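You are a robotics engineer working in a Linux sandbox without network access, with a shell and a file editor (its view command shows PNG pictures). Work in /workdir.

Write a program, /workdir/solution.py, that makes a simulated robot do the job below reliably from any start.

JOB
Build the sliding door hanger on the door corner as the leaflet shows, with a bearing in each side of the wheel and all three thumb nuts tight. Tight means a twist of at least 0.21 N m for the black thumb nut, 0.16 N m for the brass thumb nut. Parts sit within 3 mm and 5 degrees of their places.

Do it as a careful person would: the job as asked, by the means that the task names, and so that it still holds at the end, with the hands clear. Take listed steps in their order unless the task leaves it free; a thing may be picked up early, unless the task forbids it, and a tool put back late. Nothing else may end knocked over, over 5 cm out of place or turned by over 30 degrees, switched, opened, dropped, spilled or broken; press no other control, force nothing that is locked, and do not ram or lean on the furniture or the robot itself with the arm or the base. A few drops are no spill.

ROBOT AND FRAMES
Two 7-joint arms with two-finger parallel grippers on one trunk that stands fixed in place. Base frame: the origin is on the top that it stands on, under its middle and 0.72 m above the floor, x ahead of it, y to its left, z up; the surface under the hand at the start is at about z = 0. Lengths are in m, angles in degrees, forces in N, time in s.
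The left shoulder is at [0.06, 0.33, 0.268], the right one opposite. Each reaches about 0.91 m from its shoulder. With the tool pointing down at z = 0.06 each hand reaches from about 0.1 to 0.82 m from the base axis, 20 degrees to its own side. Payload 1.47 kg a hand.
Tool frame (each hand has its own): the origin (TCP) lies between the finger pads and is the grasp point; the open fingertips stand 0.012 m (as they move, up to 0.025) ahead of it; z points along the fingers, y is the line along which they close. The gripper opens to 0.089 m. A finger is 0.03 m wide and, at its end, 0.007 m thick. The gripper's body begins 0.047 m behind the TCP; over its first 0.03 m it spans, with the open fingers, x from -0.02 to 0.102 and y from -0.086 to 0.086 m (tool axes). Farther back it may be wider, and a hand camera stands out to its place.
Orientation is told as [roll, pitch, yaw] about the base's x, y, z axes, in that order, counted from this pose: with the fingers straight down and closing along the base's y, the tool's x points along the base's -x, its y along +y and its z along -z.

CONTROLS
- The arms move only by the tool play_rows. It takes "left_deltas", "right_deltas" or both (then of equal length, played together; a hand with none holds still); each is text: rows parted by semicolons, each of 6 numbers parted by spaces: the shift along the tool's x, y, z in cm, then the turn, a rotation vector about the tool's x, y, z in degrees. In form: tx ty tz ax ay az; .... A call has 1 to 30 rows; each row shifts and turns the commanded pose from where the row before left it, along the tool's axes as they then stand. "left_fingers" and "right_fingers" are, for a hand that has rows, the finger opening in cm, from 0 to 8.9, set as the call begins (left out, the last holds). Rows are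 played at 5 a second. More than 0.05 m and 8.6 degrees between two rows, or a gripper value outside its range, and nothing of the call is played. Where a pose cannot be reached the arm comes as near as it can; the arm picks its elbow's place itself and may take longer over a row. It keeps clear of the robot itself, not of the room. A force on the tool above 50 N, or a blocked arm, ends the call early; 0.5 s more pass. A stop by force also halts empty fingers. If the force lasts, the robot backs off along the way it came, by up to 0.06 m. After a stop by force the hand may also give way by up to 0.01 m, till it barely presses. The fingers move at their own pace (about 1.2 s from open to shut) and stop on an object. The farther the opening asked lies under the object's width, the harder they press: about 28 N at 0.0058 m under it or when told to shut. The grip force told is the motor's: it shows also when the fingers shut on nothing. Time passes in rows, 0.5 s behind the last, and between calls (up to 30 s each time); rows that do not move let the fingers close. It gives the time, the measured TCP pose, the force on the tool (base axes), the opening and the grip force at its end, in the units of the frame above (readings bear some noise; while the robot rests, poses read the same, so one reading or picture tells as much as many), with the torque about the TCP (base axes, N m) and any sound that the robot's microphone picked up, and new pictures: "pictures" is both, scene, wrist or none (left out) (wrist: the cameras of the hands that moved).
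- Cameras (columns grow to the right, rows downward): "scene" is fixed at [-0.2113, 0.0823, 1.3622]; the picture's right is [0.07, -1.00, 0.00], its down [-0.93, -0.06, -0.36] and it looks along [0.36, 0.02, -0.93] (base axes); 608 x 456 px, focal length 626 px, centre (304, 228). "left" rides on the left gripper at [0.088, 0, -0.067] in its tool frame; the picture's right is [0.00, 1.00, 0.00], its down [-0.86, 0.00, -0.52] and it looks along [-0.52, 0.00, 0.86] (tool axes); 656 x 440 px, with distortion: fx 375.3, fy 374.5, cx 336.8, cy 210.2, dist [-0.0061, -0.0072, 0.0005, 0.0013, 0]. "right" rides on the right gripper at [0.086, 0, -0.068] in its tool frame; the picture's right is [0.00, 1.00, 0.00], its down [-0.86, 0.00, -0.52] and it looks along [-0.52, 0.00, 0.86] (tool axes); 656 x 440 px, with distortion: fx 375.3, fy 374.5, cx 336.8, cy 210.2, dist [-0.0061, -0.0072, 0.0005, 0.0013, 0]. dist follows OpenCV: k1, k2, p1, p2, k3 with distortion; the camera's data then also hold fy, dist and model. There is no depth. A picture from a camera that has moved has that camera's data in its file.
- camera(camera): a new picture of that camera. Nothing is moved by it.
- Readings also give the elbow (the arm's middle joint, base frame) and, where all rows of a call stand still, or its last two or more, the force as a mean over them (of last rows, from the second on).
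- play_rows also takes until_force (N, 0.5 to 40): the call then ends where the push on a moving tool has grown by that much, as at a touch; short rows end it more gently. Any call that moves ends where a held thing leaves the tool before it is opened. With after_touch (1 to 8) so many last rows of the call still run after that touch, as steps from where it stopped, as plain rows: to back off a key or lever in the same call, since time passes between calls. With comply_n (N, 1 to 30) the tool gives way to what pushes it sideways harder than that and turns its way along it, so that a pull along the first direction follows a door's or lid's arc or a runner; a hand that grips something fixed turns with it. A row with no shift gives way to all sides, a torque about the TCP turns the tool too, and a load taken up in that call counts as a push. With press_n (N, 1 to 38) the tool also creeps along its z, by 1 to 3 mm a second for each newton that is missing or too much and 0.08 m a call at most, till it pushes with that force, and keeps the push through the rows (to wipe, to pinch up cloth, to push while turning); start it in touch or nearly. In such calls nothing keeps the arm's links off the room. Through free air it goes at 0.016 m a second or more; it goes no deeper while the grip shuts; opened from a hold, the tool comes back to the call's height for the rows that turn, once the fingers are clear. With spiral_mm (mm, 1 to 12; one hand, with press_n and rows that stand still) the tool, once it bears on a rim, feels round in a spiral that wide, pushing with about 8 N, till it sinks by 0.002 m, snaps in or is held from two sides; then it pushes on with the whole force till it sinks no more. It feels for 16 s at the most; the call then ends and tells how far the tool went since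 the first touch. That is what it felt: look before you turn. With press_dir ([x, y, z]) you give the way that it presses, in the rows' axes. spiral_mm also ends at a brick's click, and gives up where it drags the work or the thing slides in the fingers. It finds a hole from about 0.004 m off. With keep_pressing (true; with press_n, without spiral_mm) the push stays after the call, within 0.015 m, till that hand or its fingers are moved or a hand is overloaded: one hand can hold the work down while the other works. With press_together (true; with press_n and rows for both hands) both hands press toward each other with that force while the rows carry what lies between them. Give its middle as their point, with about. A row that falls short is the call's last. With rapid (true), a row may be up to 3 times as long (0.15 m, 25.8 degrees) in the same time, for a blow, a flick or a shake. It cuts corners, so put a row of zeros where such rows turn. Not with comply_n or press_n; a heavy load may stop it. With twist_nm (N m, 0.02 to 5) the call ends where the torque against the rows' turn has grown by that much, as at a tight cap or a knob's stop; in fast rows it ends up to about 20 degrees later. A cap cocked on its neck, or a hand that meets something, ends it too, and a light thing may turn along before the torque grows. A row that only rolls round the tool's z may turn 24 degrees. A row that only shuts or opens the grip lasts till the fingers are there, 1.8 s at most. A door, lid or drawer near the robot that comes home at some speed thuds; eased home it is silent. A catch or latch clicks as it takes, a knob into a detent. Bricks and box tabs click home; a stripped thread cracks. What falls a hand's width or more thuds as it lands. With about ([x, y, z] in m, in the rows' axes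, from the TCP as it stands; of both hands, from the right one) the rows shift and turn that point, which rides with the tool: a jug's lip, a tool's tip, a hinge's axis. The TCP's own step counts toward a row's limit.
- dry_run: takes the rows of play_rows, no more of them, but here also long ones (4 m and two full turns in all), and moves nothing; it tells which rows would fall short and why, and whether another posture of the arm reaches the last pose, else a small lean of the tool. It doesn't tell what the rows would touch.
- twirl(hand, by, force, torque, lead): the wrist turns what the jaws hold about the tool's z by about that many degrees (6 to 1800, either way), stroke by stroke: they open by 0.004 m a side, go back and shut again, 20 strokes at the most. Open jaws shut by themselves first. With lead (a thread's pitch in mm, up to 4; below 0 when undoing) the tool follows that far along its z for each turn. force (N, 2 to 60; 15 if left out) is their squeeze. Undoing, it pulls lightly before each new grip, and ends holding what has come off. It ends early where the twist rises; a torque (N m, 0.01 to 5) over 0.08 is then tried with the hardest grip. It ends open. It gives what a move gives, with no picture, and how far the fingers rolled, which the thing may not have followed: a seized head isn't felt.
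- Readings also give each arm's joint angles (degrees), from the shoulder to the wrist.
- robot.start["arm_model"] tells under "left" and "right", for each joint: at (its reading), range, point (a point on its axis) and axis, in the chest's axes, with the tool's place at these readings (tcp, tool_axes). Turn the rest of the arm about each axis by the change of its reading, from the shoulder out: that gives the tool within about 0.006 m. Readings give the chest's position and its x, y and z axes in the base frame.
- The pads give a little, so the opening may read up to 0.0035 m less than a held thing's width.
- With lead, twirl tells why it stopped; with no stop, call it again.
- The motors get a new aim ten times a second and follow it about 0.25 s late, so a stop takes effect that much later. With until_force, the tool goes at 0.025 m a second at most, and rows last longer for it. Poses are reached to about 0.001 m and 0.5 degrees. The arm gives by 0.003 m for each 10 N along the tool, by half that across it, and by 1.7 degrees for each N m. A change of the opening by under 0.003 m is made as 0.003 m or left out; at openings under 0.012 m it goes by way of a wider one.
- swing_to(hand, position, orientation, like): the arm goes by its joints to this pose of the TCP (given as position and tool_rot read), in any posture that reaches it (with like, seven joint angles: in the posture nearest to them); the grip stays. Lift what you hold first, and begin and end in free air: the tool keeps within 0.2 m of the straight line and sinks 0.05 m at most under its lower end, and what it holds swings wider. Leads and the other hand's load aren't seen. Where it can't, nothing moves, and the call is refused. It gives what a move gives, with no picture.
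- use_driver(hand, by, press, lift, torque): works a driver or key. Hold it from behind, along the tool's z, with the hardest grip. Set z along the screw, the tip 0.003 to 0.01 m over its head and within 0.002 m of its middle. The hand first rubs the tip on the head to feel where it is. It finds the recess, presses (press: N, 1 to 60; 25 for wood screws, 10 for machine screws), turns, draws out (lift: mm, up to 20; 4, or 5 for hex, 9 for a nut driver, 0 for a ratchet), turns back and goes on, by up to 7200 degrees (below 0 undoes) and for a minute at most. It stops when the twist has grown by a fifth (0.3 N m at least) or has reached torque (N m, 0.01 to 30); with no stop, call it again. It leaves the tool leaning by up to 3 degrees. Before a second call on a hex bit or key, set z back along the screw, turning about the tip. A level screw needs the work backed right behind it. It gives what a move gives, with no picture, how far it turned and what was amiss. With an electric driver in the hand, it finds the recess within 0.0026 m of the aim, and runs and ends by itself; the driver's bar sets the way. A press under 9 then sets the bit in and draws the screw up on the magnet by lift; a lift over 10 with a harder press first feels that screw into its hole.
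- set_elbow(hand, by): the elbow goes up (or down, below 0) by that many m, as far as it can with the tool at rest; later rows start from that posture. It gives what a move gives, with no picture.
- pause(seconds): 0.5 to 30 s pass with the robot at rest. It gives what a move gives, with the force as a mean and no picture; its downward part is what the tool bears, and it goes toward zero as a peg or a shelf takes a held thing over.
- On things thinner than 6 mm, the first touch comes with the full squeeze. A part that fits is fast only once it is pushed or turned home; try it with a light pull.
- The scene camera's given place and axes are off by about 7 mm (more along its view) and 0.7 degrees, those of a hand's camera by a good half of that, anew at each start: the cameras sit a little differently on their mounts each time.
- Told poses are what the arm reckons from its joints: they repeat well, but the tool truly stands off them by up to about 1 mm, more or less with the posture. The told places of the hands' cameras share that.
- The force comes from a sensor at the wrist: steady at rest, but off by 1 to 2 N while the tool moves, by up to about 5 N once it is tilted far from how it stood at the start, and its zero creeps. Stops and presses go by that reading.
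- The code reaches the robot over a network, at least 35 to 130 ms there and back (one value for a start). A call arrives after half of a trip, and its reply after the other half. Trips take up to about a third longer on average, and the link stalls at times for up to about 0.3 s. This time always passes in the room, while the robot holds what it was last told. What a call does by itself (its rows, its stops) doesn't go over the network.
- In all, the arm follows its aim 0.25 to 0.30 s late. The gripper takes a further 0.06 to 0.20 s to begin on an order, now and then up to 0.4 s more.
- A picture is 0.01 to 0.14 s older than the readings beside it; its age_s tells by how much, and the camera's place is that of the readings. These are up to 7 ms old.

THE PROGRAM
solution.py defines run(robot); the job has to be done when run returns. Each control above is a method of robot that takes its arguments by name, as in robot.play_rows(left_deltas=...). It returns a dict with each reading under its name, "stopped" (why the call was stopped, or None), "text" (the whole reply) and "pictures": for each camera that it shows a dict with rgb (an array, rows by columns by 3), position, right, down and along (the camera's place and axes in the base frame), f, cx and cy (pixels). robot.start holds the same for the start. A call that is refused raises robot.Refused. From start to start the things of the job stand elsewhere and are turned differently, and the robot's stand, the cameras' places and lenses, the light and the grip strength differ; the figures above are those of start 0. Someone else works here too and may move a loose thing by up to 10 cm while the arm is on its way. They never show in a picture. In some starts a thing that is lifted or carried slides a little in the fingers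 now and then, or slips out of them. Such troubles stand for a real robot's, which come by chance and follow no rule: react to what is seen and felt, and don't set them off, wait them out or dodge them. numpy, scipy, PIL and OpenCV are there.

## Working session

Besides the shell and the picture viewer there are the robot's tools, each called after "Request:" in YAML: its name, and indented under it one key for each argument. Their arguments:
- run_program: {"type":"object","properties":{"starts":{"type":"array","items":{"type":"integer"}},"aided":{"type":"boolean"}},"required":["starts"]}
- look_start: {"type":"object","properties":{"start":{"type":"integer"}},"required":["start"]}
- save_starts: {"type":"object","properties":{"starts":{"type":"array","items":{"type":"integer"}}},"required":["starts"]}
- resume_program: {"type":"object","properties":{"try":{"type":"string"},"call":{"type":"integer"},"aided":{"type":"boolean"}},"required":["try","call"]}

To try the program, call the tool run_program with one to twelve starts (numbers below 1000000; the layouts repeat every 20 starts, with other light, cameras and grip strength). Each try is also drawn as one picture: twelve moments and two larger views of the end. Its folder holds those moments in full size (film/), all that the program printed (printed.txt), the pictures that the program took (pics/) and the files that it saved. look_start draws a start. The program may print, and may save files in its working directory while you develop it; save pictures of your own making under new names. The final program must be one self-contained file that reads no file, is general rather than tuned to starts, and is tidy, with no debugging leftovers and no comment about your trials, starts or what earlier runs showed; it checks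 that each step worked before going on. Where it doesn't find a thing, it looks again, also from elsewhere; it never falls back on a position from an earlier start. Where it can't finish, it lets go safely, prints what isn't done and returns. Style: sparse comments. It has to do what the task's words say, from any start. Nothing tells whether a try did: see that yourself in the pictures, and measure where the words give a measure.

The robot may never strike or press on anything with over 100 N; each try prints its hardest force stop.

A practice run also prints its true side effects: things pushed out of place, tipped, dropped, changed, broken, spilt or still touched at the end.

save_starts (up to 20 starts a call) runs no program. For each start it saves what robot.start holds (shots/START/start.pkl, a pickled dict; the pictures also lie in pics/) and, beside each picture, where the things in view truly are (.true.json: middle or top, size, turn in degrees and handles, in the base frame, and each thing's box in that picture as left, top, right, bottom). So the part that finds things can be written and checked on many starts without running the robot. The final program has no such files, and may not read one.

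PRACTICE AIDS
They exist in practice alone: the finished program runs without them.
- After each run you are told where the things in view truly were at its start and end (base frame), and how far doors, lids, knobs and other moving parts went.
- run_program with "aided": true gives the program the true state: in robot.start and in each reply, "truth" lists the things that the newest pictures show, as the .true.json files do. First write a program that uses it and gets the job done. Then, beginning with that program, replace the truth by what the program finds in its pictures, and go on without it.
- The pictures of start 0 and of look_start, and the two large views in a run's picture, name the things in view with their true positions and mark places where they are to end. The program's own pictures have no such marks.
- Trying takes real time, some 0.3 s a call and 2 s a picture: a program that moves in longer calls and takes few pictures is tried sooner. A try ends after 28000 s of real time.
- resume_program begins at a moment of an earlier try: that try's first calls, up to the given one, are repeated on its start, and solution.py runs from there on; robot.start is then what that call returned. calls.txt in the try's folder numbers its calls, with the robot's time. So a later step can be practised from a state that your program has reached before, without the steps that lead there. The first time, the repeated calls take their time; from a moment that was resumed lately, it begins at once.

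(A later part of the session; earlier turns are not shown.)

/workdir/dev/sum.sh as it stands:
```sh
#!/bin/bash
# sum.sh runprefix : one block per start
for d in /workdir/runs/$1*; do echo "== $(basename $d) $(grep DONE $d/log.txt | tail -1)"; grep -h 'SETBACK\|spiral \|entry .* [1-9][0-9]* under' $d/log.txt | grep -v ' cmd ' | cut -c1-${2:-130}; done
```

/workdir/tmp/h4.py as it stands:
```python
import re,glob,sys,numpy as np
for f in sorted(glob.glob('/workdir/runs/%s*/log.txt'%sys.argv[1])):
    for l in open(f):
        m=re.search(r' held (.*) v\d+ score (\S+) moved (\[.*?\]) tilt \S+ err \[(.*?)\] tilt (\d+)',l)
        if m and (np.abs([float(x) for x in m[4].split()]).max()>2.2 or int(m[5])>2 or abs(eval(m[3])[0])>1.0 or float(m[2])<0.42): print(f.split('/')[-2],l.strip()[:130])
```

```bash
cd /workdir && for s in 148 152 155; do echo == $s; grep -n -m1 "SETBACK brass thumb" runs/021_start$s/log.txt; done; awk '/DONE/{n++} n>=11' runs/021_start152/log.txt | cut -c1-250 | head -60
```

```text
== 148
366:339 903 SETBACK brass thumb nut play_rows was refused: row 1 steps farther than a row can; nothing moved
== 152
381:347 904 SETBACK brass thumb nut the left hand fell short of its aim
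== 155
361:327 852 SETBACK brass thumb nut play_rows was refused: row 1 steps farther than a row can; nothing moved
300 675 DONE 10 black thumb nut real 882
301 675 dry left [0.2725 0.5152 0.0370] [0.0000 0.0000 178.9] every row is in reach
301 675 grasp black thumb nut [0.2725 0.5152 0.0058] left 220 0 0.0420 cost 7.5 [0, 0]
302 680  cmd l play_rows {'left_deltas': 16, 'left_fingers': 4.2} [0.2737 0.5149 0.1184] [0.1, -0.1, -140.0] F [0.7, -0.7, 0.4] o 0.0423 0.1000 j [-25, -29, -18, 162, -12, 46, 8]  
303 680 confirm black thumb nut v303 score 0.74 moved [0.0, -0.4, -0.0] tilt 0.0 err [-0.4 -1.3 -0.2] tilt 0
304 681  cmd l play_rows {'left_deltas': 3} [0.2731 0.5155 0.0618] [-0.2, 0.0, -140.1] F [0.5, -0.5, 0.5] o 0.0423 0.1000 j [-24, -18, -20, 166, -12, 31, 7]  
305 681 confirm black thumb nut v305 score 0.72 moved [-0.1, -0.2, 0.2] tilt 0.0 err [-0.5 -1.4 -0.1] tilt 0
306 683  cmd l play_rows {'left_deltas': 6} [0.2726 0.5142 0.0433] [-0.2, 0.0, -140.1] F [0.5, -0.4, 0.5] o 0.0423 0.1000 j [-23, -13, -20, 167, -11, 26, 6]  
307 686  cmd l play_rows {'left_deltas': 10, 'until_force': 4} [0.2728 0.5145 0.0293] [-0.2, 0.0, -140.1] F [0.6, -0.6, 0.7] o 0.0423 0.0000 j [-23, -9, -21, 167, -9, 22, 6]  
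308 688  cmd l play_rows {'left_deltas': 2, 'left_fingers': 2.0} [0.2727 0.5145 0.0293] [0.3, -0.2, -140.1] F [0.4, -0.7, 1.0] o 0.0277 27.1 j [-22, -9, -21, 167, -8, 22, 4]  
309 690  cmd l play_rows {'left_deltas': 8} [0.2729 0.5142 0.0869] [0.3, -0.2, -140.1] F [0.3, -0.6, -0.2] o 0.0277 27.1 j [-25, -23, -19, 165, -11, 38, 7]  
310 690 held black thumb nut v310 score 0.69 moved [0.1, 0.0, -0.0] tilt 0.4 err [-1.1 -1.  -0.2] tilt 1
311 694  cmd l play_rows {'left_deltas': 13} [0.2998 0.1694 0.1156] [-0.4, 0.2, -179.7] F [0.4, -0.6, -0.2] o 0.0277 26.9 j [18, -27, 17, 162, 10, 45, 27]  
312 694 held black thumb nut v312 score 0.65 moved [-0.0, 0.1, -0.0] tilt 0.4 err [-1.3 -0.4  0.4] tilt 0
313 697  cmd l play_rows {'left_deltas': 12} [0.2996 0.1694 0.1061] [-0.5, 0.2, 179.9] F [0.7, -0.6, 0.0] o 0.0277 27.0 j [18, -25, 17, 162, 10, 42, 26]  
314 699  cmd l play_rows {'left_deltas': 14, 'until_force': 3} [0.2999 0.1695 0.1027] [-0.5, 0.2, 179.9] F [0.6, -0.6, 0.2] o 0.0277 26.9 j [18, -25, 18, 163, 10, 42, 26] STOP stopped in row 6 (left hand): the force on the tool changed by as much as 
314 699 entry black thumb nut 0 under 0.0004 off [0.0004 -0.0001]
315 700  cmd l play_rows {'left_deltas': 10, 'until_force': 5} [0.2999 0.1695 0.1023] [-0.5, 0.2, 179.9] F [0.3, -0.4, 0.0] o 0.0277 26.8 j [18, -25, 18, 163, 10, 42, 26] STOP stopped in row 5 (left hand): the force on the tool changed by as much as 
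315 700 entry black thumb nut 0 under -0.0000 off [0.0004 -0.0001]
316 701  cmd l play_rows {'left_deltas': 2} [0.2997 0.1696 0.1053] [-0.5, 0.2, 179.9] F [0.4, -0.6, -0.3] o 0.0277 26.9 j [18, -25, 17, 163, 10, 42, 26]  
317 702  cmd l play_rows {'left_deltas': 2} [0.2989 0.1692 0.1060] [-0.4, 0.3, -179.6] F [0.6, -0.9, -0.2] o 0.0277 27.2 j [18, -26, 18, 163, 10, 42, 27]  
318 705  cmd l play_rows {'left_deltas': 14, 'until_force': 3} [0.2989 0.1697 0.0980] [-0.4, 0.2, -179.7] F [-0.1, -0.9, 0.7] o 0.0277 27.3 j [18, -24, 18, 163, 10, 40, 27] STOP stopped in row 11 (left hand): the force on the tool changed by as much 
318 705 entry black thumb nut 1 under -0.0043 off [0.0001 0.0000]
319 758  cmd l twirl {'by': 800, 'lead': 1.25, 'torque': 0.08} [0.3002 0.1690 0.0955] [0.0, -0.3, 99.8] F [0.6, -0.5, 0.4] o 0.0412 0.0000 j [53, -24, -21, 163, -13, 40, -37]  fingers rolled: 800.0 | strokes: 6
319 758 twirl black thumb nut off [0.0006 -0.0008 0.0055] None
320 759  cmd l play_rows {'left_deltas': 3} [0.2997 0.1698 0.0944] [0.0, -0.3, 99.8] F [0.3, -0.6, 0.4] o 0.0412 0.0000 j [53, -24, -21, 163, -13, 40, -37]  
321 812  cmd l twirl {'by': 800, 'lead': 1.25, 'torque': 0.08} [0.3000 0.1694 0.0909] [0.9, 0.2, 19.4] F [0.3, -0.7, 0.4] o 0.0412 0.0000 j [53, -22, -22, 163, -13, 40, -117]  fingers rolled: 800.0 | strokes: 6
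321 812 twirl black thumb nut off [0.0004 -0.0004 0.0009] None
322 813  cmd l play_rows {'left_deltas': 2} [0.3003 0.1698 0.0918] [-0.1, 0.3, 19.4] F [0.6, -0.4, 0.1] o 0.0412 0.2000 j [53, -23, -22, 163, -13, 39, -118]  
323 860  cmd l twirl {'by': 800, 'lead': 1.25, 'torque': 0.08} [0.3003 0.1697 0.0904] [0.3, 0.4, 51.9] F [0.4, -0.6, 0.2] o 0.0412 0.1000 j [50, -22, -18, 163, -10, 39, -87] STOP fingers rolled: 559.0 | strokes: 5 | stopped: the twist at the wrist ro
323 860 twirl black thumb nut off [0.0007 -0.0001 0.0004] the twist at the wrist rose to the torque asked for
324 863  cmd l play_rows {'left_deltas': 8} [0.3007 0.1695 0.0903] [0.5, 0.3, -163.7] F [0.5, -0.5, 0.3] o 0.0412 0.0000 j [24, -22, 11, 164, 7, 37, 45]  
325 864  cmd l play_rows {'left_deltas': 3} [0.2994 0.1702 0.0904] [0.0, 0.3, -163.8] F [0.5, -0.6, 0.1] o 0.0412 0.1000 j [24, -22, 11, 164, 6, 38, 45]  
326 869  cmd l play_rows {'left_deltas': 30, 'twist_nm': 0.31, 'left_fingers': 0.0} [0.2994 0.1699 0.0904] [-0.1, 0.2, -176.7] F [0.6, -0.3, 0.6] o 0.0277 27.5 j [26, -22, 9, 164, 5, 38, 34] STOP stopped in row 11 (left hand): the torque grew by the 
326 869 twist black thumb nut 0.3100 True 217.1 stopped in row 11 (left hand): the torque grew by the amount asked; the commanded pose is now the measured one
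327 870  cmd l play_rows {'left_deltas': 2, 'left_fingers': 4.12} [0.2994 0.1699 0.0903] [-0.1, 0.2, -176.6] F [0.4, -0.7, 0.3] o 0.0409 0.0000 j [26, -22, 9, 164, 5, 38, 34]  
328 871  cmd l play_rows {'left_deltas': 2, 'left_fingers': 5.09} [0.2994 0.1699 0.0903] [-0.1, 0.2, -176.7] F [0.4, -0.7, 0.4] o 0.0507 0.0000 j [26, -22, 9, 164, 5, 38, 34]  
329 873  cmd l play_rows {'left_deltas': 6} [0.2994 0.1697 0.1653] [-0.1, 0.2, -176.6] F [0.5, -0.5, 0.1] o 0.0507 0.0000 j [26, -33, 8, 157, 5, 56, 33]  
330 873 seated black thumb nut v330 score 0.60 moved [-0.3, -0.4, -0.5] tilt 0.0 err [-0.7 -0.6 -0.5] tilt 0
330 873 DONE 11 black thumb nut real 1095
331 873 dry left [0.1028 0.2275 0.0378] [0.0000 -30.0 177.3] every row is in reach
331 873 grasp brass thumb nut [0.1015 0.2311 0.0065] left 110 -30 0.0460 cost 108.4 [0, 0]
332 878  cmd l play_rows {'left_deltas': 17, 'left_fingers': 4.6} [0.1188 0.1853 0.1074] [0.0, -29.9, 110.2] F [0.4, -0.7, 0.1] o 0.0456 0.1000 j [53, -26, 16, 162, 5, 74, -7]  
333 878 confirm brass thumb nut v333 score 0.69 moved [0.5, -0.5, -0.1] tilt 0.0 err [-0.  -1.4  0.4] tilt 0
334 879  cmd l play_rows {'left_deltas': 3} [0.1089 0.2096 0.0621] [0.0, -30.1, 109.7] F [0.5, -0.9, 0.2] o 0.0456 0.0000 j [54, -24, 17, 170, 6, 63, -7]  
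335 879 confirm brass thumb nut v335 score 0.65 moved [0.1, -0.6, 0.1] tilt 0.0 err [ 0.1 -2.   0.5] tilt 0
336 881  cmd l play_rows {'left_deltas': 6} [0.1066 0.2178 0.0446] [0.0, -30.1, 110.2] F [0.6, -0.8, 0.4] o 0.0456 0.1000 j [53, -21, 18, 172, 6, 59, -6]  
337 886  cmd l play_rows {'left_deltas': 21, 'until_force': 4} [0.1027 0.2278 0.0280] [0.0, -30.0, 110.2] F [0.5, -0.8, 0.8] o 0.0456 0.1000 j [53, -18, 18, 174, 6, 54, -6] STOP stopped in row 21 (left hand): the force on the tool changed by as much 
338 887  cmd l play_rows {'left_deltas': 2} [0.1028 0.2277 0.0280] [0.0, -30.1, 110.2] F [0.3, -0.4, 0.6] o 0.0456 0.1000 j [53, -18, 18, 174, 6, 54, -6]  
339 890  cmd l play_rows {'left_deltas': 2, 'left_fingers': 2.4} [0.1031 0.2268 0.0290] [0.0, -29.9, 110.2] F [0.1, -1.0, 3.8] o 0.0316 26.9 j [53, -19, 18, 174, 7, 54, -6]  
340 892  cmd l play_rows {'left_deltas': 8} [0.1121 0.2038 0.0797] [0.0, -30.0, 110.2] F [0.2, -0.6, -0.5] o 0.0316 27.3 j [53, -26, 17, 168, 6, 68, -7]  
341 892 held brass thumb nut v341 score 0.58 moved [-0.3, -0.0, -0.0] tilt 0.1 err [ 0.8 -1.2  1.1] tilt 0
342 893  cmd l play_rows {'left_deltas': 4} [0.1230 0.1736 0.1352] [0.0, -29.9, 110.2] F [0.6, -0.6, -0.1] o 0.0316 27.1 j [52, -28, 16, 158, 5, 79, -7]  
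343 893 dry left [0.2994 -0.2035 0.0283] [-0.0002 -29.9 145.8] every row is in reach
344 898  cmd l play_rows {'left_deltas': 17} [0.2980 -0.2039 0.0389] [0.1, -30.0, 79.8] F [0.5, -0.6, -0.4] o 0.0316 27.2 j [64, 61, 16, 55, -26, 93, -20]  
345 901  cmd l play_rows {'left_deltas': 19, 'until_force': 3} [0.2992 -0.2043 0.0296] [0.1, -30.0, 79.8] F [0.4, -0.7, 0.7] o 0.0316 27.4 j [64, 62, 16, 55, -26, 93, -20] STOP stopped in row 12 (left hand): the force on the tool changed by as much a
346 902  cmd l play_rows {'left_deltas': 2, 'left_fingers': 4.16} [0.2991 -0.2036 0.0296] [0.1, -30.0, 79.8] F [0.2, -0.7, 0.4] o 0.0417 0.1000 j [64, 62, 16, 55, -26, 92, -20]  
347 904  cmd l play_rows {'left_deltas': 7} [0.2939 -0.2311 0.0783] [0.1, -29.7, 79.9] F [0.3, -0.4, 0.3] o 0.0417 0.0000 j [71, 78, 13, 18, -25, 112, -27]  left hand out of reach, approached as far as the arm can: row 5 (row 5: the arm is stretched;
347 904 SETBACK brass thumb nut the left hand fell short of its aim
348 905  cmd l play_rows {'left_deltas': 4} [0.2922 -0.2316 0.0816] [0.1, -29.8, 79.8] F [0.6, -0.6, 0.2] o 0.0417 0.1000 j [71, 75, 13, 22, -25, 110, -26]  left hand out of reach, approached as far as the arm can: row 1 (row 1: the arm is stretched;
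```

```bash
cd /workdir && for s in 148 155; do echo == $s; awk '/DONE/{n++} n>=12' runs/021_start$s/log.txt | cut -c1-260 | tail -n +12 | head -14; done; tail -12 runs/021_start152/log.txt | cut -c1-400
```

```text
== 148
330 888  cmd l play_rows {'left_deltas': 8} [0.2043 0.2197 0.0827] [-0.3, -19.8, 140.0] F [-1.0, 0.3, 0.0] o 0.0317 27.5 j [24, -28, 15, 167, 7, 60, -8]  
331 888 held brass thumb nut v331 score 0.80 moved [0.5, -0.0, 0.0] tilt 0.2 err [ 0.5 -0.6  0.9] tilt 0
332 889  cmd l play_rows {'left_deltas': 3} [0.2188 0.2077 0.1356] [-0.3, -19.8, 140.0] F [-0.7, 0.6, 0.0] o 0.0317 26.8 j [24, -31, 14, 159, 6, 71, -8]  
333 889 dry left [0.3008 -0.2407 0.0280] [-0.0003 -20.0 207.1] every row is in reach
334 895  cmd l play_rows {'left_deltas': 20} [0.3018 -0.2407 0.0402] [0.2, -20.2, 139.9] F [-0.9, 0.0, 0.0] o 0.0317 27.2 j [53, 62, 22, 54, -10, 84, 29]  
335 898  cmd l play_rows {'left_deltas': 21, 'until_force': 3} [0.3015 -0.2412 0.0288] [-0.3, -19.9, 140.1] F [-1.0, 0.2, 0.7] o 0.0317 27.2 j [54, 63, 21, 54, -10, 83, 30] STOP stopped in row 15 (left hand): the force on the tool changed by as much as was ask
336 900  cmd l play_rows {'left_deltas': 2, 'left_fingers': 4.17} [0.3015 -0.2412 0.0287] [-0.3, -19.9, 140.1] F [-1.0, 0.2, 0.5] o 0.0420 0.1000 j [54, 63, 21, 54, -10, 83, 30]  
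337 901  cmd l play_rows {'left_deltas': 7} [0.3187 -0.2555 0.0950] [0.0, -19.7, 140.0] F [-0.7, 0.2, 0.5] o 0.0420 0.1000 j [60, 75, 20, 20, -10, 104, 27]  left hand out of reach, approached as far as the arm can: row 6 (row 6: the arm is stretched; short by 
338 903  cmd l play_rows {'left_deltas': 30} [0.3188 -0.2528 0.1147] [0.0, -19.5, 140.1] F [-0.7, 0.5, 1.2] o 0.0420 0.0000 j [59, 70, 19, 24, -9, 104, 28]  left hand out of reach, approached as far as the arm can: row 1 (row 1: the arm is stretched; short by 
339 903 SETBACK brass thumb nut play_rows was refused: row 1 steps farther than a row can; nothing moved
340 904  cmd l play_rows {'left_deltas': 2} [0.3182 -0.2526 0.1153] [0.0, -19.6, 140.1] F [-0.9, 0.7, 0.6] o 0.0420 0.1000 j [59, 71, 19, 24, -9, 104, 27]  left hand out of reach, approached as far as the arm can: row 1 (row 1: the arm is stretched; short by 0
340 904 SETBACK brass thumb nut the left hand fell short of its aim
341 905  cmd l play_rows {'left_deltas': 2} [0.3191 -0.2518 0.1177] [0.0, -19.6, 140.1] F [-0.8, 0.6, 0.8] o 0.0420 0.1000 j [59, 71, 19, 23, -9, 104, 27]  left hand out of reach, approached as far as the arm can: row 1 (row 1: the arm is stretched; short by 0
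341 905 SETBACK brass thumb nut the left hand fell short of its aim
== 155
318 835  cmd l play_rows {'left_deltas': 8} [0.1898 0.2491 0.0815] [0.1, -24.9, 150.1] F [0.7, 0.2, -0.4] o 0.0313 18.9 j [22, -28, 11, 168, 6, 65, -4]  
319 835 held brass thumb nut v319 score 0.68 moved [-0.5, 0.0, -0.1] tilt 0.1 err [ 0.   1.1 -0.4] tilt 0
320 837  cmd l play_rows {'left_deltas': 3} [0.2115 0.2374 0.1353] [0.1, -24.9, 150.1] F [0.8, 0.2, -0.5] o 0.0313 19.5 j [21, -30, 10, 159, 5, 76, -4]  
321 837 dry left [0.3175 -0.2822 0.0286] [0.0002 -24.9 107.2] every row is in reach
322 843  cmd l play_rows {'left_deltas': 23} [0.3166 -0.2824 0.0408] [-0.1, -24.8, 39.9] F [0.7, 0.2, -0.3] o 0.0313 19.5 j [64, 65, 24, 50, -44, 83, -51]  
323 846  cmd l play_rows {'left_deltas': 21, 'until_force': 3} [0.3166 -0.2826 0.0291] [0.0, -24.8, 39.9] F [0.6, 0.2, 0.8] o 0.0313 19.6 j [64, 66, 24, 50, -44, 82, -51] STOP stopped in row 16 (left hand): the force on the tool changed by as much as was asked
324 848  cmd l play_rows {'left_deltas': 2, 'left_fingers': 4.130000000000001} [0.3166 -0.2826 0.0290] [0.0, -24.8, 39.9] F [0.7, 0.3, 0.2] o 0.0408 0.0000 j [64, 66, 24, 50, -44, 82, -51]  
325 850  cmd l play_rows {'left_deltas': 7} [0.2924 -0.3029 0.0972] [-0.1, -24.8, 39.9] F [0.6, 0.2, 0.1] o 0.0408 0.1000 j [71, 69, 23, 33, -42, 94, -56]  
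326 852  cmd l play_rows {'left_deltas': 30} [0.2922 -0.3015 0.1235] [0.0, -24.8, 39.9] F [0.6, 0.0, 0.1] o 0.0408 0.1000 j [69, 73, 44, 26, -62, 103, -56]  left hand out of reach, approached as far as the arm can: row 2 (row 2: the arm is stretched; short by 
327 852 SETBACK brass thumb nut play_rows was refused: row 1 steps farther than a row can; nothing moved
328 853  cmd l play_rows {'left_deltas': 2} [0.2923 -0.3014 0.1233] [0.0, -24.8, 39.9] F [0.5, -0.1, 0.2] o 0.0408 0.0000 j [69, 73, 44, 26, -62, 103, -56]  left hand out of reach, approached as far as the arm can: row 1 (row 1: the arm would meet the other ar
328 853 SETBACK brass thumb nut the left hand fell short of its aim
329 854  cmd l play_rows {'left_deltas': 2} [0.2923 -0.3014 0.1233] [0.0, -24.8, 39.9] F [0.5, -0.1, 0.2] o 0.0408 0.0000 j [69, 73, 44, 26, -62, 103, -56]  left hand out of reach, approached as far as the arm can: row 1 (row 1: the arm would meet the other ar
329 854 SETBACK brass thumb nut the left hand fell short of its aim
349 906 SETBACK brass thumb nut the left hand fell short of its aim
350 906  cmd l play_rows {'left_deltas': 3} [0.2910 -0.2318 0.0862] [0.1, -29.7, 79.8] F [0.5, -0.5, 0.4] o 0.0417 0.2000 j [71, 74, 12, 23, -24, 110, -26]  left hand out of reach, approached as far as the arm can: row 1 (row 1: the arm is stretched; short by 0.028 m and 0.0 degrees)
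350 906 SETBACK brass thumb nut the left hand fell short of its aim
351 907  cmd l play_rows {'left_deltas': 3} [0.2913 -0.2318 0.0889] [0.0, -29.6, 79.9] F [0.5, -0.6, 0.2] o 0.0417 0.1000 j [71, 74, 12, 23, -24, 110, -26]  left hand out of reach, approached as far as the arm can: row 1 (row 1: the arm is stretched; short by 0.026 m and 0.0 degrees)
351 907 SETBACK brass thumb nut the left hand fell short of its aim
352 908  cmd l play_rows {'left_deltas': 3} [0.2902 -0.2325 0.0895] [0.0, -29.5, 79.8] F [0.5, -0.6, 0.0] o 0.0417 0.1000 j [71, 74, 11, 23, -24, 110, -26]  left hand out of reach, approached as far as the arm can: row 1 (row 1: the arm is stretched; short by 0.025 m and 0.0 degrees)
352 908 SETBACK brass thumb nut the left hand fell short of its aim
353 909  cmd l play_rows {'left_deltas': 3} [0.2901 -0.2322 0.0922] [0.0, -29.6, 79.8] F [0.4, -0.7, 0.5] o 0.0417 0.1000 j [72, 73, 10, 24, -22, 110, -26]  left hand out of reach, approached as far as the arm can: row 1 (row 1: the arm is stretched; short by 0.024 m and 0.0 degrees)
353 909 SETBACK brass thumb nut the left hand fell short of its aim
354 910  cmd l play_rows {'left_deltas': 3} [0.2901 -0.2324 0.0932] [-0.1, -29.6, 79.8] F [0.1, -0.6, 0.2] o 0.0417 0.2000 j [72, 73, 10, 24, -22, 110, -26]  left hand out of reach, approached as far as the arm can: row 1 (row 1: the arm is stretched; short by 0.023 m and 0.0 degrees)
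354 910 SETBACK brass thumb nut the left hand fell short of its aim
355 911  cmd l play_rows {'left_deltas': 3} [0.2888 -0.2325 0.0938] [-0.1, -29.5, 79.8] F [0.1, -0.5, -0.7] o 0.0417 0.0000 j [72, 74, 9, 21, -22, 112, -27]  left hand out of reach, approached as far as the arm can: row 1 (row 1: the arm is stretched; short by 0.023 m and 0.0 degrees)
```

```bash
cd /workdir && grep -H "left the tool" runs/021*/log.txt | grep " cmd " | sed 's/runs\/021_//; s/\/log.txt//' | cut -c1-200; echo; grep -H "left the tool" runs/01[0-8]*/log.txt | grep " cmd " | sed 's/runs\///; s/\/log.txt//' | cut -c1-170; ls runs | wc -l
```

```text
start149:171 314  cmd r play_rows {'right_deltas': 8} [0.3502 -0.1259 0.1176] [0.3, 0.2, -180.0] F [-0.2, -0.2, -0.2] o 0.0183 0.1000 j [17, -12, 18, 150, 5, 42, 31] STOP stopped in row 7 (right hand)
start150:186 331  cmd r play_rows {'right_deltas': 8} [0.3735 -0.6287 0.0854] [-0.2, 0.3, 139.9] F [0.0, 0.9, 0.0] o 0.0096 0.1000 j [-59, 6, 15, 136, -2, 38, -2] STOP stopped in row 8 (right hand): t
start150:350 918  cmd l play_rows {'left_deltas': 17} [0.3904 -0.1324 0.1161] [0.0, 0.1, 176.3] F [-0.8, 0.0, -0.1] o 0.0244 0.0000 j [36, 27, 22, 102, -12, 53, 59] STOP stopped in row 13 (left hand):
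start151:175 298  cmd r play_rows {'right_deltas': 13} [0.3205 -0.2595 0.0979] [0.0, -15.0, -160.2] F [-0.5, -0.1, -0.1] o 0.0094 0.0000 j [16, -14, 0, 154, -1, 56, -3] STOP stopped in row 9 (right ha
start153:154 267  cmd r play_rows {'right_deltas': 8} [0.4729 -0.2323 0.0465] [-0.3, -0.2, -160.1] F [0.1, -0.3, -0.2] o 0.0181 0.1000 j [2, 11, 10, 138, -3, 31, -4] STOP stopped in row 4 (right hand)
start156:99 162  cmd r play_rows {'right_deltas': 8} [0.2136 -0.2219 0.0661] [-0.3, -19.7, -170.0] F [-0.2, -0.4, 0.0] o 0.0176 0.6000 j [4, -26, 28, 167, 21, 57, 2] STOP stopped in row 6 (right hand)
start157:158 314  cmd r play_rows {'right_deltas': 10} [0.4001 -0.3202 0.0719] [-0.3, -0.2, -180.0] F [0.2, 0.9, 0.2] o 0.0500 0.2000 j [-1, -7, 2, 155, 1, 33, 1] STOP stopped in row 8 (right hand): t
start159:101 185  cmd r play_rows {'right_deltas': 14} [0.4041 -0.0940 0.1158] [0.1, 0.3, 179.4] F [0.1, 0.1, -0.2] o 0.0175 0.1000 j [20, 0, 14, 138, 0, 43, 35] STOP stopped in row 12 (right hand): t
start159:117 216  cmd r play_rows {'right_deltas': 8} [0.4064 -0.1690 0.0860] [-0.2, 0.5, 120.1] F [0.3, 0.3, -0.1] o 0.0180 0.1000 j [11, -2, 14, 146, 0, 36, 85] STOP stopped in row 8 (right hand): t

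018_start120:159 294  cmd r play_rows {'right_deltas': 12} [0.4009 0.0246 0.1201] [0.3, 0.0, -179.9] F [-0.3, -0.6, 0.1] o 0.0148 0.0000 j [46, 12, 0, 121, 0, 47, 46] STO
018_start128:152 275  cmd r play_rows {'right_deltas': 2, 'right_fingers': 1.7999999999999998} [0.3439 -0.2659 0.0330] [0.0, 0.4, -169.9] F [0.1, 0.4, 0.3] o 0.0177 0.100
018_start129:150 260  cmd r play_rows {'right_deltas': 2, 'right_fingers': 1.7999999999999998} [0.5093 -0.1107 0.0328] [0.5, -0.1, -20.4] F [0.2, -0.2, 1.2] o 0.0166 0.00
018_start130:153 276  cmd r play_rows {'right_deltas': 2, 'right_fingers': 1.7999999999999998} [0.1336 -0.4108 0.0339] [0.1, -29.8, 129.9] F [1.1, 0.4, -0.1] o 0.0256 0.1
018_start130:168 304  cmd r play_rows {'right_deltas': 2, 'right_fingers': 1.7999999999999998} [0.1314 -0.4084 0.0344] [-0.1, -30.1, 130.1] F [0.7, 0.2, 1.7] o 0.0184 0.1
018_start130:183 333  cmd r play_rows {'right_deltas': 2, 'right_fingers': 1.7999999999999998} [0.1298 -0.4062 0.0353] [-0.3, -29.8, 130.5] F [1.1, 0.8, -0.2] o 0.0180 0.
018_start134:190 346  cmd r play_rows {'right_deltas': 2, 'right_fingers': 1.7999999999999998} [0.4824 -0.3024 0.0327] [-0.2, 0.1, 180.0] F [0.2, 0.5, 1.1] o 0.0179 0.000
61
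```

```bash
cd /workdir && dev/sum.sh 021 110 | grep -v "fell short" | head -90
```

```text
== 021_start148 320 871 DONE 11 black thumb nut real 1050
84 155 spiral axle bolt under -0.0053 off [-0.0001 -0.0019]
112 198 SETBACK wheel it is not where it was seen
339 903 SETBACK brass thumb nut play_rows was refused: row 1 steps farther than a row can; nothing moved
346 909 SETBACK brass thumb nut play_rows was refused: row 1 steps farther than a row can; nothing moved
348 910 SETBACK brass thumb nut play_rows was refused: row 1 steps farther than a row can; nothing moved
350 912 SETBACK brass thumb nut play_rows was refused: row 1 steps farther than a row can; nothing moved
== 021_start149 159 297 DONE 3 wheel real 402
103 194 spiral axle bolt under -0.0063 off [0.0010 0.0004]
111 206 SETBACK bearing it is not where it was seen
171 314 SETBACK bearing stopped in row 7 (right hand): the held thing left the tool; the commanded pose is now
== 021_start150 383 1127 DONE 12 brass thumb nut real 1477
86 162 spiral axle bolt under -0.0067 off [-0.0033 -0.0028]
170 303 SETBACK spacer it is not where it was seen
186 331 SETBACK spacer stopped in row 8 (right hand): the held thing left the tool; the commanded pose is now 
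350 918 SETBACK brass thumb nut stopped in row 13 (left hand): the held thing left the tool; the commanded pos
== 021_start151 386 1108 DONE 12 brass thumb nut real 1498
86 153 spiral axle bolt under -0.0106 off [0.0002 -0.0003]
135 232 SETBACK bearing it is not where it was seen
175 298 SETBACK spacer stopped in row 9 (right hand): the held thing left the tool; the commanded pose is now 
282 492 entry black washer 1 under -0.0080 off [-0.0004 0.0001]
304 526 entry black thumb nut 1 under -0.0003 off [0.0004 0.0002]
305 528 entry black thumb nut 1 under -0.0044 off [0.0003 0.0004]
== 021_start152 330 873 DONE 11 black thumb nut real 1095
105 190 spiral axle bolt under -0.0048 off [0.0000 0.0001]
248 444 entry black washer 1 under -0.0077 off [-0.0001 0.0002]
270 478 entry black washer 1 under -0.0074 off [0.0005 0.0002]
318 705 entry black thumb nut 1 under -0.0043 off [0.0001 0.0000]
== 021_start153 529 1351 DONE 12 brass thumb nut real 1797
154 267 SETBACK bearing stopped in row 4 (right hand): the held thing left the tool; the commanded pose is now
239 418 entry brass washer 1 under -0.0076 off [0.0000 0.0003]
261 456 entry black washer 1 under 0.0005 off [0.0001 0.0003]
262 457 entry black washer 1 under 0.0005 off [0.0002 0.0003]
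265 461 entry black washer 2 under 0.0005 off [-0.0004 -0.0002]
266 462 entry black washer 2 under 0.0005 off [-0.0003 -0.0003]
269 466 entry black washer 3 under 0.0002 off [0.0005 0.0002]
270 468 entry black washer 3 under 0.0002 off [0.0004 0.0002]
273 472 entry black washer 4 under 0.0005 off [-0.0000 -0.0006]
274 473 entry black washer 4 under 0.0005 off [0.0001 -0.0008]
277 478 entry black washer 5 under 0.0004 off [0.0000 0.0007]
278 480 entry black washer 5 under 0.0004 off [0.0002 0.0006]
281 484 entry black washer 6 under 0.0004 off [0.0005 -0.0004]
282 485 entry black washer 6 under 0.0004 off [-0.0000 -0.0003]
285 490 entry black washer 7 under 0.0003 off [-0.0005 0.0000]
286 491 entry black washer 7 under 0.0003 off [-0.0004 0.0000]
289 496 entry black washer 8 under 0.0006 off [0.0005 -0.0003]
290 497 entry black washer 8 under 0.0006 off [0.0007 -0.0006]
294 503 entry black washer 9 under 0.0003 off [0.0006 -0.0003]
295 505 entry black washer 9 under 0.0003 off [0.0005 -0.0003]
298 509 entry black washer 10 under 0.0005 off [0.0004 0.0000]
299 511 entry black washer 10 under 0.0005 off [0.0005 -0.0001]
302 514 entry black washer 11 under 0.0004 off [-0.0003 -0.0001]
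303 516 entry black washer 11 under 0.0004 off [-0.0003 -0.0002]
306 520 entry black washer 12 under 0.0003 off [0.0002 0.0003]
307 522 entry black washer 12 under 0.0003 off [0.0004 -0.0001]
310 526 entry black washer 13 under 0.0005 off [-0.0001 0.0004]
311 528 entry black washer 13 under 0.0005 off [0.0000 0.0003]
314 532 entry black washer 14 under 0.0004 off [-0.0002 -0.0003]
315 533 entry black washer 14 under 0.0004 off [0.0000 -0.0005]
318 537 entry black washer 15 under 0.0006 off [-0.0004 0.0000]
319 539 entry black washer 15 under 0.0006 off [-0.0004 -0.0001]
322 543 entry black washer 16 under 0.0005 off [0.0003 -0.0005]
323 545 entry black washer 16 under 0.0005 off [0.0003 -0.0005]
326 549 entry black washer 17 under 0.0003 off [0.0001 0.0004]
327 550 entry black washer 17 under 0.0002 off [0.0004 0.0001]
328 556 spiral black washer under -0.0059 off [-0.0034 0.0009]
352 597 entry black washer 1 under 0.0009 off [-0.0006 -0.0006]
353 598 entry black washer 1 under 0.0011 off [-0.0001 -0.0001]
355 601 entry black washer 2 under 0.0009 off [0.0001 0.0003]
356 603 entry black washer 2 under 0.0009 off [0.0004 0.0002]
359 607 entry black washer 3 under 0.0005 off [-0.0005 0.0003]
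360 608 entry black washer 3 under 0.0005 off [-0.0005 0.0003]
363 612 entry black washer 4 under 0.0009 off [0.0000 -0.0005]
364 614 entry black washer 4 under 0.0008 off [0.0003 -0.0004]
367 618 entry black washer 5 under 0.0006 off [-0.0001 0.0002]
368 619 entry black washer 5 under 0.0006 off [0.0001 0.0001]
371 624 entry black washer 6 under 0.0008 off [-0.0003 -0.0001]
372 625 entry black washer 6 under 0.0007 off [-0.0002 -0.0002]
375 630 entry black washer 7 under 0.0001 off [-0.0001 -0.0002]
376 631 entry black washer 7 under -0.0000 off [-0.0001 -0.0001]
379 636 entry black washer 8 under 0.0007 off [0.0004 -0.0003]
380 637 entry black washer 8 under 0.0006 off [0.0006 -0.0004]
384 643 entry black washer 9 under 0.0004 off [0.0000 0.0006]
385 645 entry black washer 9 under 0.0004 off [0.0003 0.0003]
388 649 entry black washer 10 under 0.0007 off [-0.0006 -0.0003]
389 650 entry black washer 10 under 0.0007 off [-0.0003 -0.0005]
392 654 entry black washer 11 under 0.0005 off [-0.0001 -0.0002]
393 656 entry black washer 11 under 0.0004 off [0.0001 -0.0003]
396 660 entry black washer 12 under 0.0003 off [0.0004 -0.0004]
397 661 entry black washer 12 under 0.0003 off [0.0007 -0.0004]
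```

```bash
cd /workdir && grep -v " cmd \| entry " runs/021_start153/log.txt | awk '$1>225 && $1<450' | cut -c1-170; grep survey runs/021_start153/log.txt | cut -c1-200; python tmp/h4.py 021 | head -30
```

```text
226 393 confirm brass washer v226 score 0.78 moved [-0.5, 0.6, -0.2] tilt 0.0 err [-1.2  0.   0. ] tilt 0
231 402 held brass washer v231 score 0.78 moved [-0.3, 0.0, -0.0] tilt 0.2 err [-1.6 -0.2 -0.2] tilt 0
233 406 held brass washer v233 score 0.78 moved [-0.1, 0.0, -0.0] tilt 0.1 err [-1.  -0.4  0. ] tilt 0
240 421 lower brass washer short -0.0007 off [0.0004 0.0003]
243 425 seated brass washer v243 score 0.69 moved [-0.1, 0.8, 1.7] tilt 0.0 err [0.7 0.5 1.2] tilt 0
243 425 DONE 7 brass washer real 593
244 425 dry left [0.2935 0.3568 0.0523] [0.0000 0.0000 183.4] every row is in reach
244 425 grasp black washer [0.2935 0.3568 0.0231] left 190 0 0.0397 cost 18.6 [0, 0]
246 430 confirm black washer v246 score 0.74 moved [-1.4, 0.1, 0.0] tilt 0.0 err [-0.9 -1.  -0.8] tilt 0
248 432 confirm black washer v248 score 0.72 moved [-0.6, -0.0, -0.0] tilt 0.0 err [-1.5 -1.  -0.8] tilt 0
253 440 held black washer v253 score 0.71 moved [-0.7, -0.1, -0.0] tilt 0.2 err [-2.2 -0.3 -0.1] tilt 0
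255 445 held black washer v255 score 0.82 moved [-0.1, -0.0, -0.0] tilt 0.2 err [-1.6  0.2 -0.5] tilt 0
292 498 held black washer v292 score 0.76 moved [-0.1, 0.0, -0.0] tilt 0.3 err [-1.8  0.5 -0.3] tilt 1
328 556 spiral black washer under -0.0059 off [-0.0034 0.0009]
329 557 lower black washer short 0.0067 off [-0.0034 0.0009]
330 559 lower black washer short 0.0068 off [-0.0033 0.0009]
334 568 seated black washer v334 score 0.53 moved [-0.2, 0.2, 1.3] tilt 0.0 err [ 0.3 -0.2  0.8] tilt 0
334 568 DONE 8 black washer real 827
335 568 dry left [0.2905 0.2967 0.0526] [0.0000 0.0000 178.2] every row is in reach
335 568 grasp black washer [0.2905 0.2967 0.0235] left 170 0 0.0397 cost 21.1 [0, 0]
337 573 confirm black washer v337 score 0.72 moved [-1.3, 0.6, 0.0] tilt 0.0 err [-0.8 -0.7 -0.5] tilt 0
339 574 confirm black washer v339 score 0.65 moved [-0.5, 0.2, 0.0] tilt 0.0 err [-1.2 -0.5 -0.5] tilt 0
344 583 held black washer v344 score 0.72 moved [-0.7, -0.0, -0.0] tilt 0.1 err [-1.7  0.5 -0.7] tilt 0
346 587 held black washer v346 score 0.83 moved [-0.1, -0.0, -0.0] tilt 0.1 err [-2.1  0.4  0.8] tilt 0
382 638 held black washer v382 score 0.68 moved [-0.3, 0.0, -0.0] tilt 0.2 err [-2.4  0.3 -0.2] tilt 2
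418 696 spiral black washer under -0.0122 off [-0.0033 0.0009]
418 696 lower black washer short -0.0000 off [-0.0033 0.0009]
421 700 seated black washer v421 score 0.53 moved [-0.4, 0.5, 1.5] tilt 0.0 err [-0.2  0.2  1. ] tilt 0
421 700 DONE 9 black washer real 989
424 706 dry right [0.1759 0.1689 0.0374] [0.0000 0.0000 183.1] every row is in reach
424 706 grasp black thumb nut [0.1759 0.1689 0.0064] right 260 0 0.0420 cost 49.7 [0, 0]
426 713 confirm black thumb nut v426 score 0.73 moved [-0.3, 1.4, -0.1] tilt 0.0 err [0.6 0.4 0.3] tilt 0
428 714 confirm black thumb nut v428 score 0.74 moved [-0.0, -0.3, -0.1] tilt 0.0 err [0.5 0.  0.1] tilt 0
433 723 held black thumb nut v433 score 0.63 moved [-0.2, -0.0, 0.0] tilt 0.2 err [-0.5  0.   0.5] tilt 0
435 727 held black thumb nut v435 score 0.70 moved [-0.2, 0.0, -0.0] tilt 0.2 err [-0.   0.2 -0. ] tilt 0
438 785 twirl black thumb nut off [-0.0003 -0.0004 0.0049] None
440 846 twirl black thumb nut off [0.0001 0.0001 0.0013] None
442 896 twirl black thumb nut off [-0.0003 0.0002 -0.0015] the twist at the wrist rose to the torque asked for
445 906 twist black thumb nut 0.3100 True 198.0 stopped in row 19 (right hand): the torque grew by the amount asked; the commanded pose is now the measured one
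449 911 seated black thumb nut v449 score 0.41 moved [-0.4, -0.0, 0.6] tilt 0.0 err [-0.2  0.4  0.6] tilt 0
449 911 DONE 10 black thumb nut real 1226
69 117 survey right fixture [0.3504 -0.1246 0.0000] 0.11 eye [-0.0030 0.0040 -0.0089] zoom 0.0018 bias [0.0002 0.0004 0.0000] support 0.6803
69 117 survey left fixture [0.3508 -0.1254 0.0000] 0.17 eye [0.0004 -0.0000 -0.0099] zoom 0.0043 bias [-0.0002 -0.0006 0.0000] support 0.6449
021_start149 97 168 held axle bolt v97 score 0.41 moved [0.1, 0.0, -0.0] tilt 0.1 err [-0.9  0.4  0.1] tilt 0 dyaw -0.6
021_start150 80 139 held axle bolt v80 score 0.30 moved [-0.6, -0.0, -0.0] tilt 0.3 err [ 1.2 -0.3 -1.1] tilt 0 dyaw 10.4
021_start150 82 146 held axle bolt v82 score 0.37 moved [-0.0, -0.0, 0.0] tilt 0.3 err [-1.4 -1.4 -1.2] tilt 0 dyaw 11.6
021_start151 192 326 held spacer v192 score 0.68 moved [-0.1, 0.0, -0.0] tilt 0.2 err [ 0.6 -0.5 -0.3] tilt 180
021_start151 194 328 held spacer v194 score 0.74 moved [-0.1, 0.1, -0.0] tilt 0.3 err [ 0.2 -0.5 -0.1] tilt 180
021_start151 328 712 held black thumb nut v328 score 0.71 moved [-1.1, -0.0, -0.0] tilt 0.1 err [-0.9 -0.2 -1.1] tilt 0
021_start152 98 163 held axle bolt v98 score 0.50 moved [1.4, -0.0, 0.1] tilt 0.3 err [1.2 0.5 2.2] tilt 0 dyaw -0.5
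021_start153 97 168 held axle bolt v97 score 0.39 moved [0.4, -0.0, 0.0] tilt 0.1 err [-0.4  0.4 -0.3] tilt 0 dyaw -1.1
021_start153 382 638 held black washer v382 score 0.68 moved [-0.3, 0.0, -0.0] tilt 0.2 err [-2.4  0.3 -0.2] tilt 2
021_start153 461 931 held black thumb nut v461 score 0.65 moved [-1.1, 0.0, -0.1] tilt 0.2 err [-1.7 -0.1 -0.4] tilt 0
021_start155 81 132 held axle bolt v81 score 0.36 moved [0.3, 0.0, 0.0] tilt 0.1 err [ 0.2 -0.9  0.6] tilt 0 dyaw -0.3
021_start155 121 210 held wheel v121 score 0.42 moved [-1.1, 0.0, -0.1] tilt 0.2 err [-0.2  0.2 -0.6] tilt 0
021_start157 81 131 held axle bolt v81 score 0.35 moved [-0.1, -0.0, -0.0] tilt 0.3 err [-0.3  0.7 -0.5] tilt 0 dyaw 1.0
021_start157 136 232 held wheel v136 score 0.18 moved [0.1, -0.0, -0.0] tilt 0.1 err [ 0.2 -0.2  7.1] tilt 0
021_start157 138 234 held wheel v138 score 0.18 moved [0.1, -0.0, 0.0] tilt 0.3 err [0.3 0.2 7.5] tilt 0
021_start159 154 278 held wheel v154 score 0.66 moved [-1.4, 0.0, -0.1] tilt 0.1 err [-1.1 -0.3 -0.5] tilt 0
```

```bash
cd /workdir && cat dev/ld.py; cat tmp/v2.py; cat tmp/h4.py
```

```text
import sys,glob,pickle,time
exec(''.join(open(f).read() for f in sorted(glob.glob('/workdir/src/[0-3]*.py'))))
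np.set_printoptions(precision=2,suppress=True,linewidth=200)
def ldview(fn,eyes):
    r=pickle.load(open(fn,'rb')); h=list(r['pictures'])[0]; st=r['state']
    if eyes[h].mount is None: eyes[h].mount=Pose(np.array(st[h+'_position']),turn('xyz',st[h+'_tool_rot'])@FINGERS_DOWN).inverse()@told_place(r['pictures'][h])
    v=View(r['pictures'][h],eyes[h],st[h+'_opening']); v.hand=h; v.truth=r.get('truth'); return v
def ldsurvey(s):
    eyes={'left':Eye(None),'right':Eye(None)}
    return [ldview(f,eyes) for f in sorted(glob.glob('/workdir/data/%d/s*.pkl'%s))],eyes
def draw(v,items,k=1.5):
    im=cv2.resize(np.clip(v.image,0,255).astype(np.uint8),None,fx=k,fy=k,interpolation=cv2.INTER_CUBIC)
    m=cv2.resize(v.usable,im.shape[1::-1],interpolation=cv2.INTER_NEAREST); im[m==0]=im[m==0]//2+np.array([0,0,90],np.uint8)
    for model,pose in items:
        for q in (v.visible(model,pose)[1]+.5)*k-.5:
            if abs(q).max()<5000: cv2.circle(im,(int(q[0]*16),int(q[1]*16)),14,(255,0,0),-1,cv2.LINE_AA,4)
    return im
def sheet(ims,n,fn='/workdir/tmp/a.png'):
    ims=list(ims); ims+=[0*ims[0]]*(-len(ims)%n)
    cv2.imwrite(fn,np.vstack([np.hstack(ims[i:i+n]) for i in range(0,len(ims),n)])[...,::-1])
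def calib(s,verbose=False):
    vs,eyes=ldsurvey(s)
    for h in eyes: learn_cast([v for v in vs if v.hand==h])
    f0=find_fixture(vs); fs=[]
    for h in eyes:
        hv=[v for v in vs if v.hand==h]; f=calibrate(hv,f0); fs.append(f); e=eyes[h].error
        if verbose: print(s,h[0],f0.at[:2]*1e3,f0.yaw,f.at[:2]*1e3,round(f.yaw,2),e.at*1e3,np.degrees(Rotation.from_matrix(e.axes).as_rotvec()),np.array(support(hv,FIXTURE_EDGES,f)))
    f=level(*(fs[0].at+fs[1].at)/2,(fs[0].yaw+fs[1].yaw)/2)
    for v in vs: v.fixture=f
    return vs,f
def truths(s):
    T=[]
    L=[t for f in glob.glob('/workdir/data/%d/s*.pkl'%s) for t in pickle.load(open(f,'rb'))['truth']]
    for t in L:
        if not any(u['name']==t['name'] and np.linalg.norm(np.subtract(u['centre'],t['centre']))<0.01 for u in T): T.append(t)
    return T
NAMES={'axle bolt':BOLT,'ball bearing':BEARING,'grooved wheel':WHEEL,'steel spacer':SPACER,'hanger strap':STRAP,'black washer':BLACK_WASHER,'brass washer':BRASS_WASHER,'black thumb nut':BLACK_NUT,'brass thumb nut':BRASS_NUT}
def prep(s):
    import os
    fn='/workdir/tmp/cal%d.pkl'%s
    if os.path.exists(fn):
        vs,eyes=ldsurvey(s); E,f,L=pickle.load(open(fn,'rb')); f=Pose(*f); L=Pose(*L)
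        for h in eyes: eyes[h].error=Pose(*E[h][:2]); eyes[h].zoom,eyes[h].cast=E[h][2:]
    else:
        vs,f=calib(s); L=find_leaflet(vs,f)[0]
        pickle.dump(({v.hand:(v.eye.error.at,v.eye.error.axes,v.eye.zoom,v.eye.cast) for v in vs},(f.at,f.axes),(L.at,L.axes)),open(fn,'wb'))
    for v in vs: v.fixture=f; v.mask_fingers(0.003); v.mask(leaflet_corners(L))
    return vs,f,L
KN={k.name:k for k in KINDS}
def runview(run,n,state=None):
    d='/workdir/runs/'+run
    S=pickle.load(open(d+'/state00.pkl','rb')); m=pickle.load(open(d+'/v%04d.pkl'%n,'rb')); A=S['arms'][m['side']]
    eye=Eye(Pose(*A['mount'])); eye.error=Pose(*A['error']); eye.zoom=A['zoom']; eye.cast=A['cast']
    pic=dict(m['meta']); pic['rgb']=cv2.imread(picfile(d,n))[...,::-1].copy()
    v=View(pic,eye,m['opening'],Pose(*A['fixture'])); v.truth=m['truth']; v.n=n; return v
def runfits(run):
    for f in sorted(glob.glob('/workdir/runs/%s/f0*.pkl'%run)+glob.glob('/workdir/runs/%s/f1*.pkl'%run)):
        tag,name,a,b=pickle.load(open(f,'rb')); yield int(f[-8:-4]),tag,KN[name],Pose(*a),Pose(*b)
def crop(v,kind,pose,size=330,label='',half=None):
    c=v.project(pose.at); half=half or int(max(kind.radius*1.5,0.036*(kind is BOLT),0.09*(kind is STRAP))*375/np.linalg.norm(v.camera.at-pose.at))+6
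    k=size/2/half; M=np.array([[k,0,size/2-k*c[0]],[0,k,size/2-k*c[1]]])
    im=cv2.warpAffine(np.clip(v.image,0,255)/255,M,(size,size),flags=cv2.INTER_CUBIC); im=(np.clip(im,0,1)**0.65*255).astype(np.uint8)
    pts,found,ac,con=v.nearest_edges(kind.edges,pose,2)
    for q in v.project(pts)@M[:,:2].T+M[:,2]: cv2.circle(im,(int(q[0]*16),int(q[1]*16)),18,(255,0,0),-1,cv2.LINE_AA,4)
    cv2.putText(im,label,(3,14),0,0.45,(0,0,255),1); return im

def picfile(d,n):
    import os
    num=lambda f:int(os.path.basename(f).lstrip('v').split('_')[0].split('.')[0])
    P=sorted([f for f in glob.glob(d+'/pics/*.png') if num(f)>0],key=num); V=sorted(map(num,glob.glob(d+'/v*.pkl')))
    return P[V.index(n)+2]
exec(open('/workdir/dev/ld.py').read())
run=sys.argv[1]; ns=list(map(int,sys.argv[2:])); F={f[0]:f for f in runfits(run)}
sheet([crop(runview(run,n),F[n][2],F[n][3],label='%d %s'%(n,F[n][1])) for n in ns],4)
import re,glob,sys,numpy as np
for f in sorted(glob.glob('/workdir/runs/%s*/log.txt'%sys.argv[1])):
    for l in open(f):
        m=re.search(r' held (.*) v\d+ score (\S+) moved (\[.*?\]) tilt \S+ err \[(.*?)\] tilt (\d+)',l)
        if m and (np.abs([float(x) for x in m[4].split()]).max()>2.2 or int(m[5])>2 or abs(eval(m[3])[0])>1.0 or float(m[2])<0.42): print(f.split('/')[-2],l.strip()[:130])
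```

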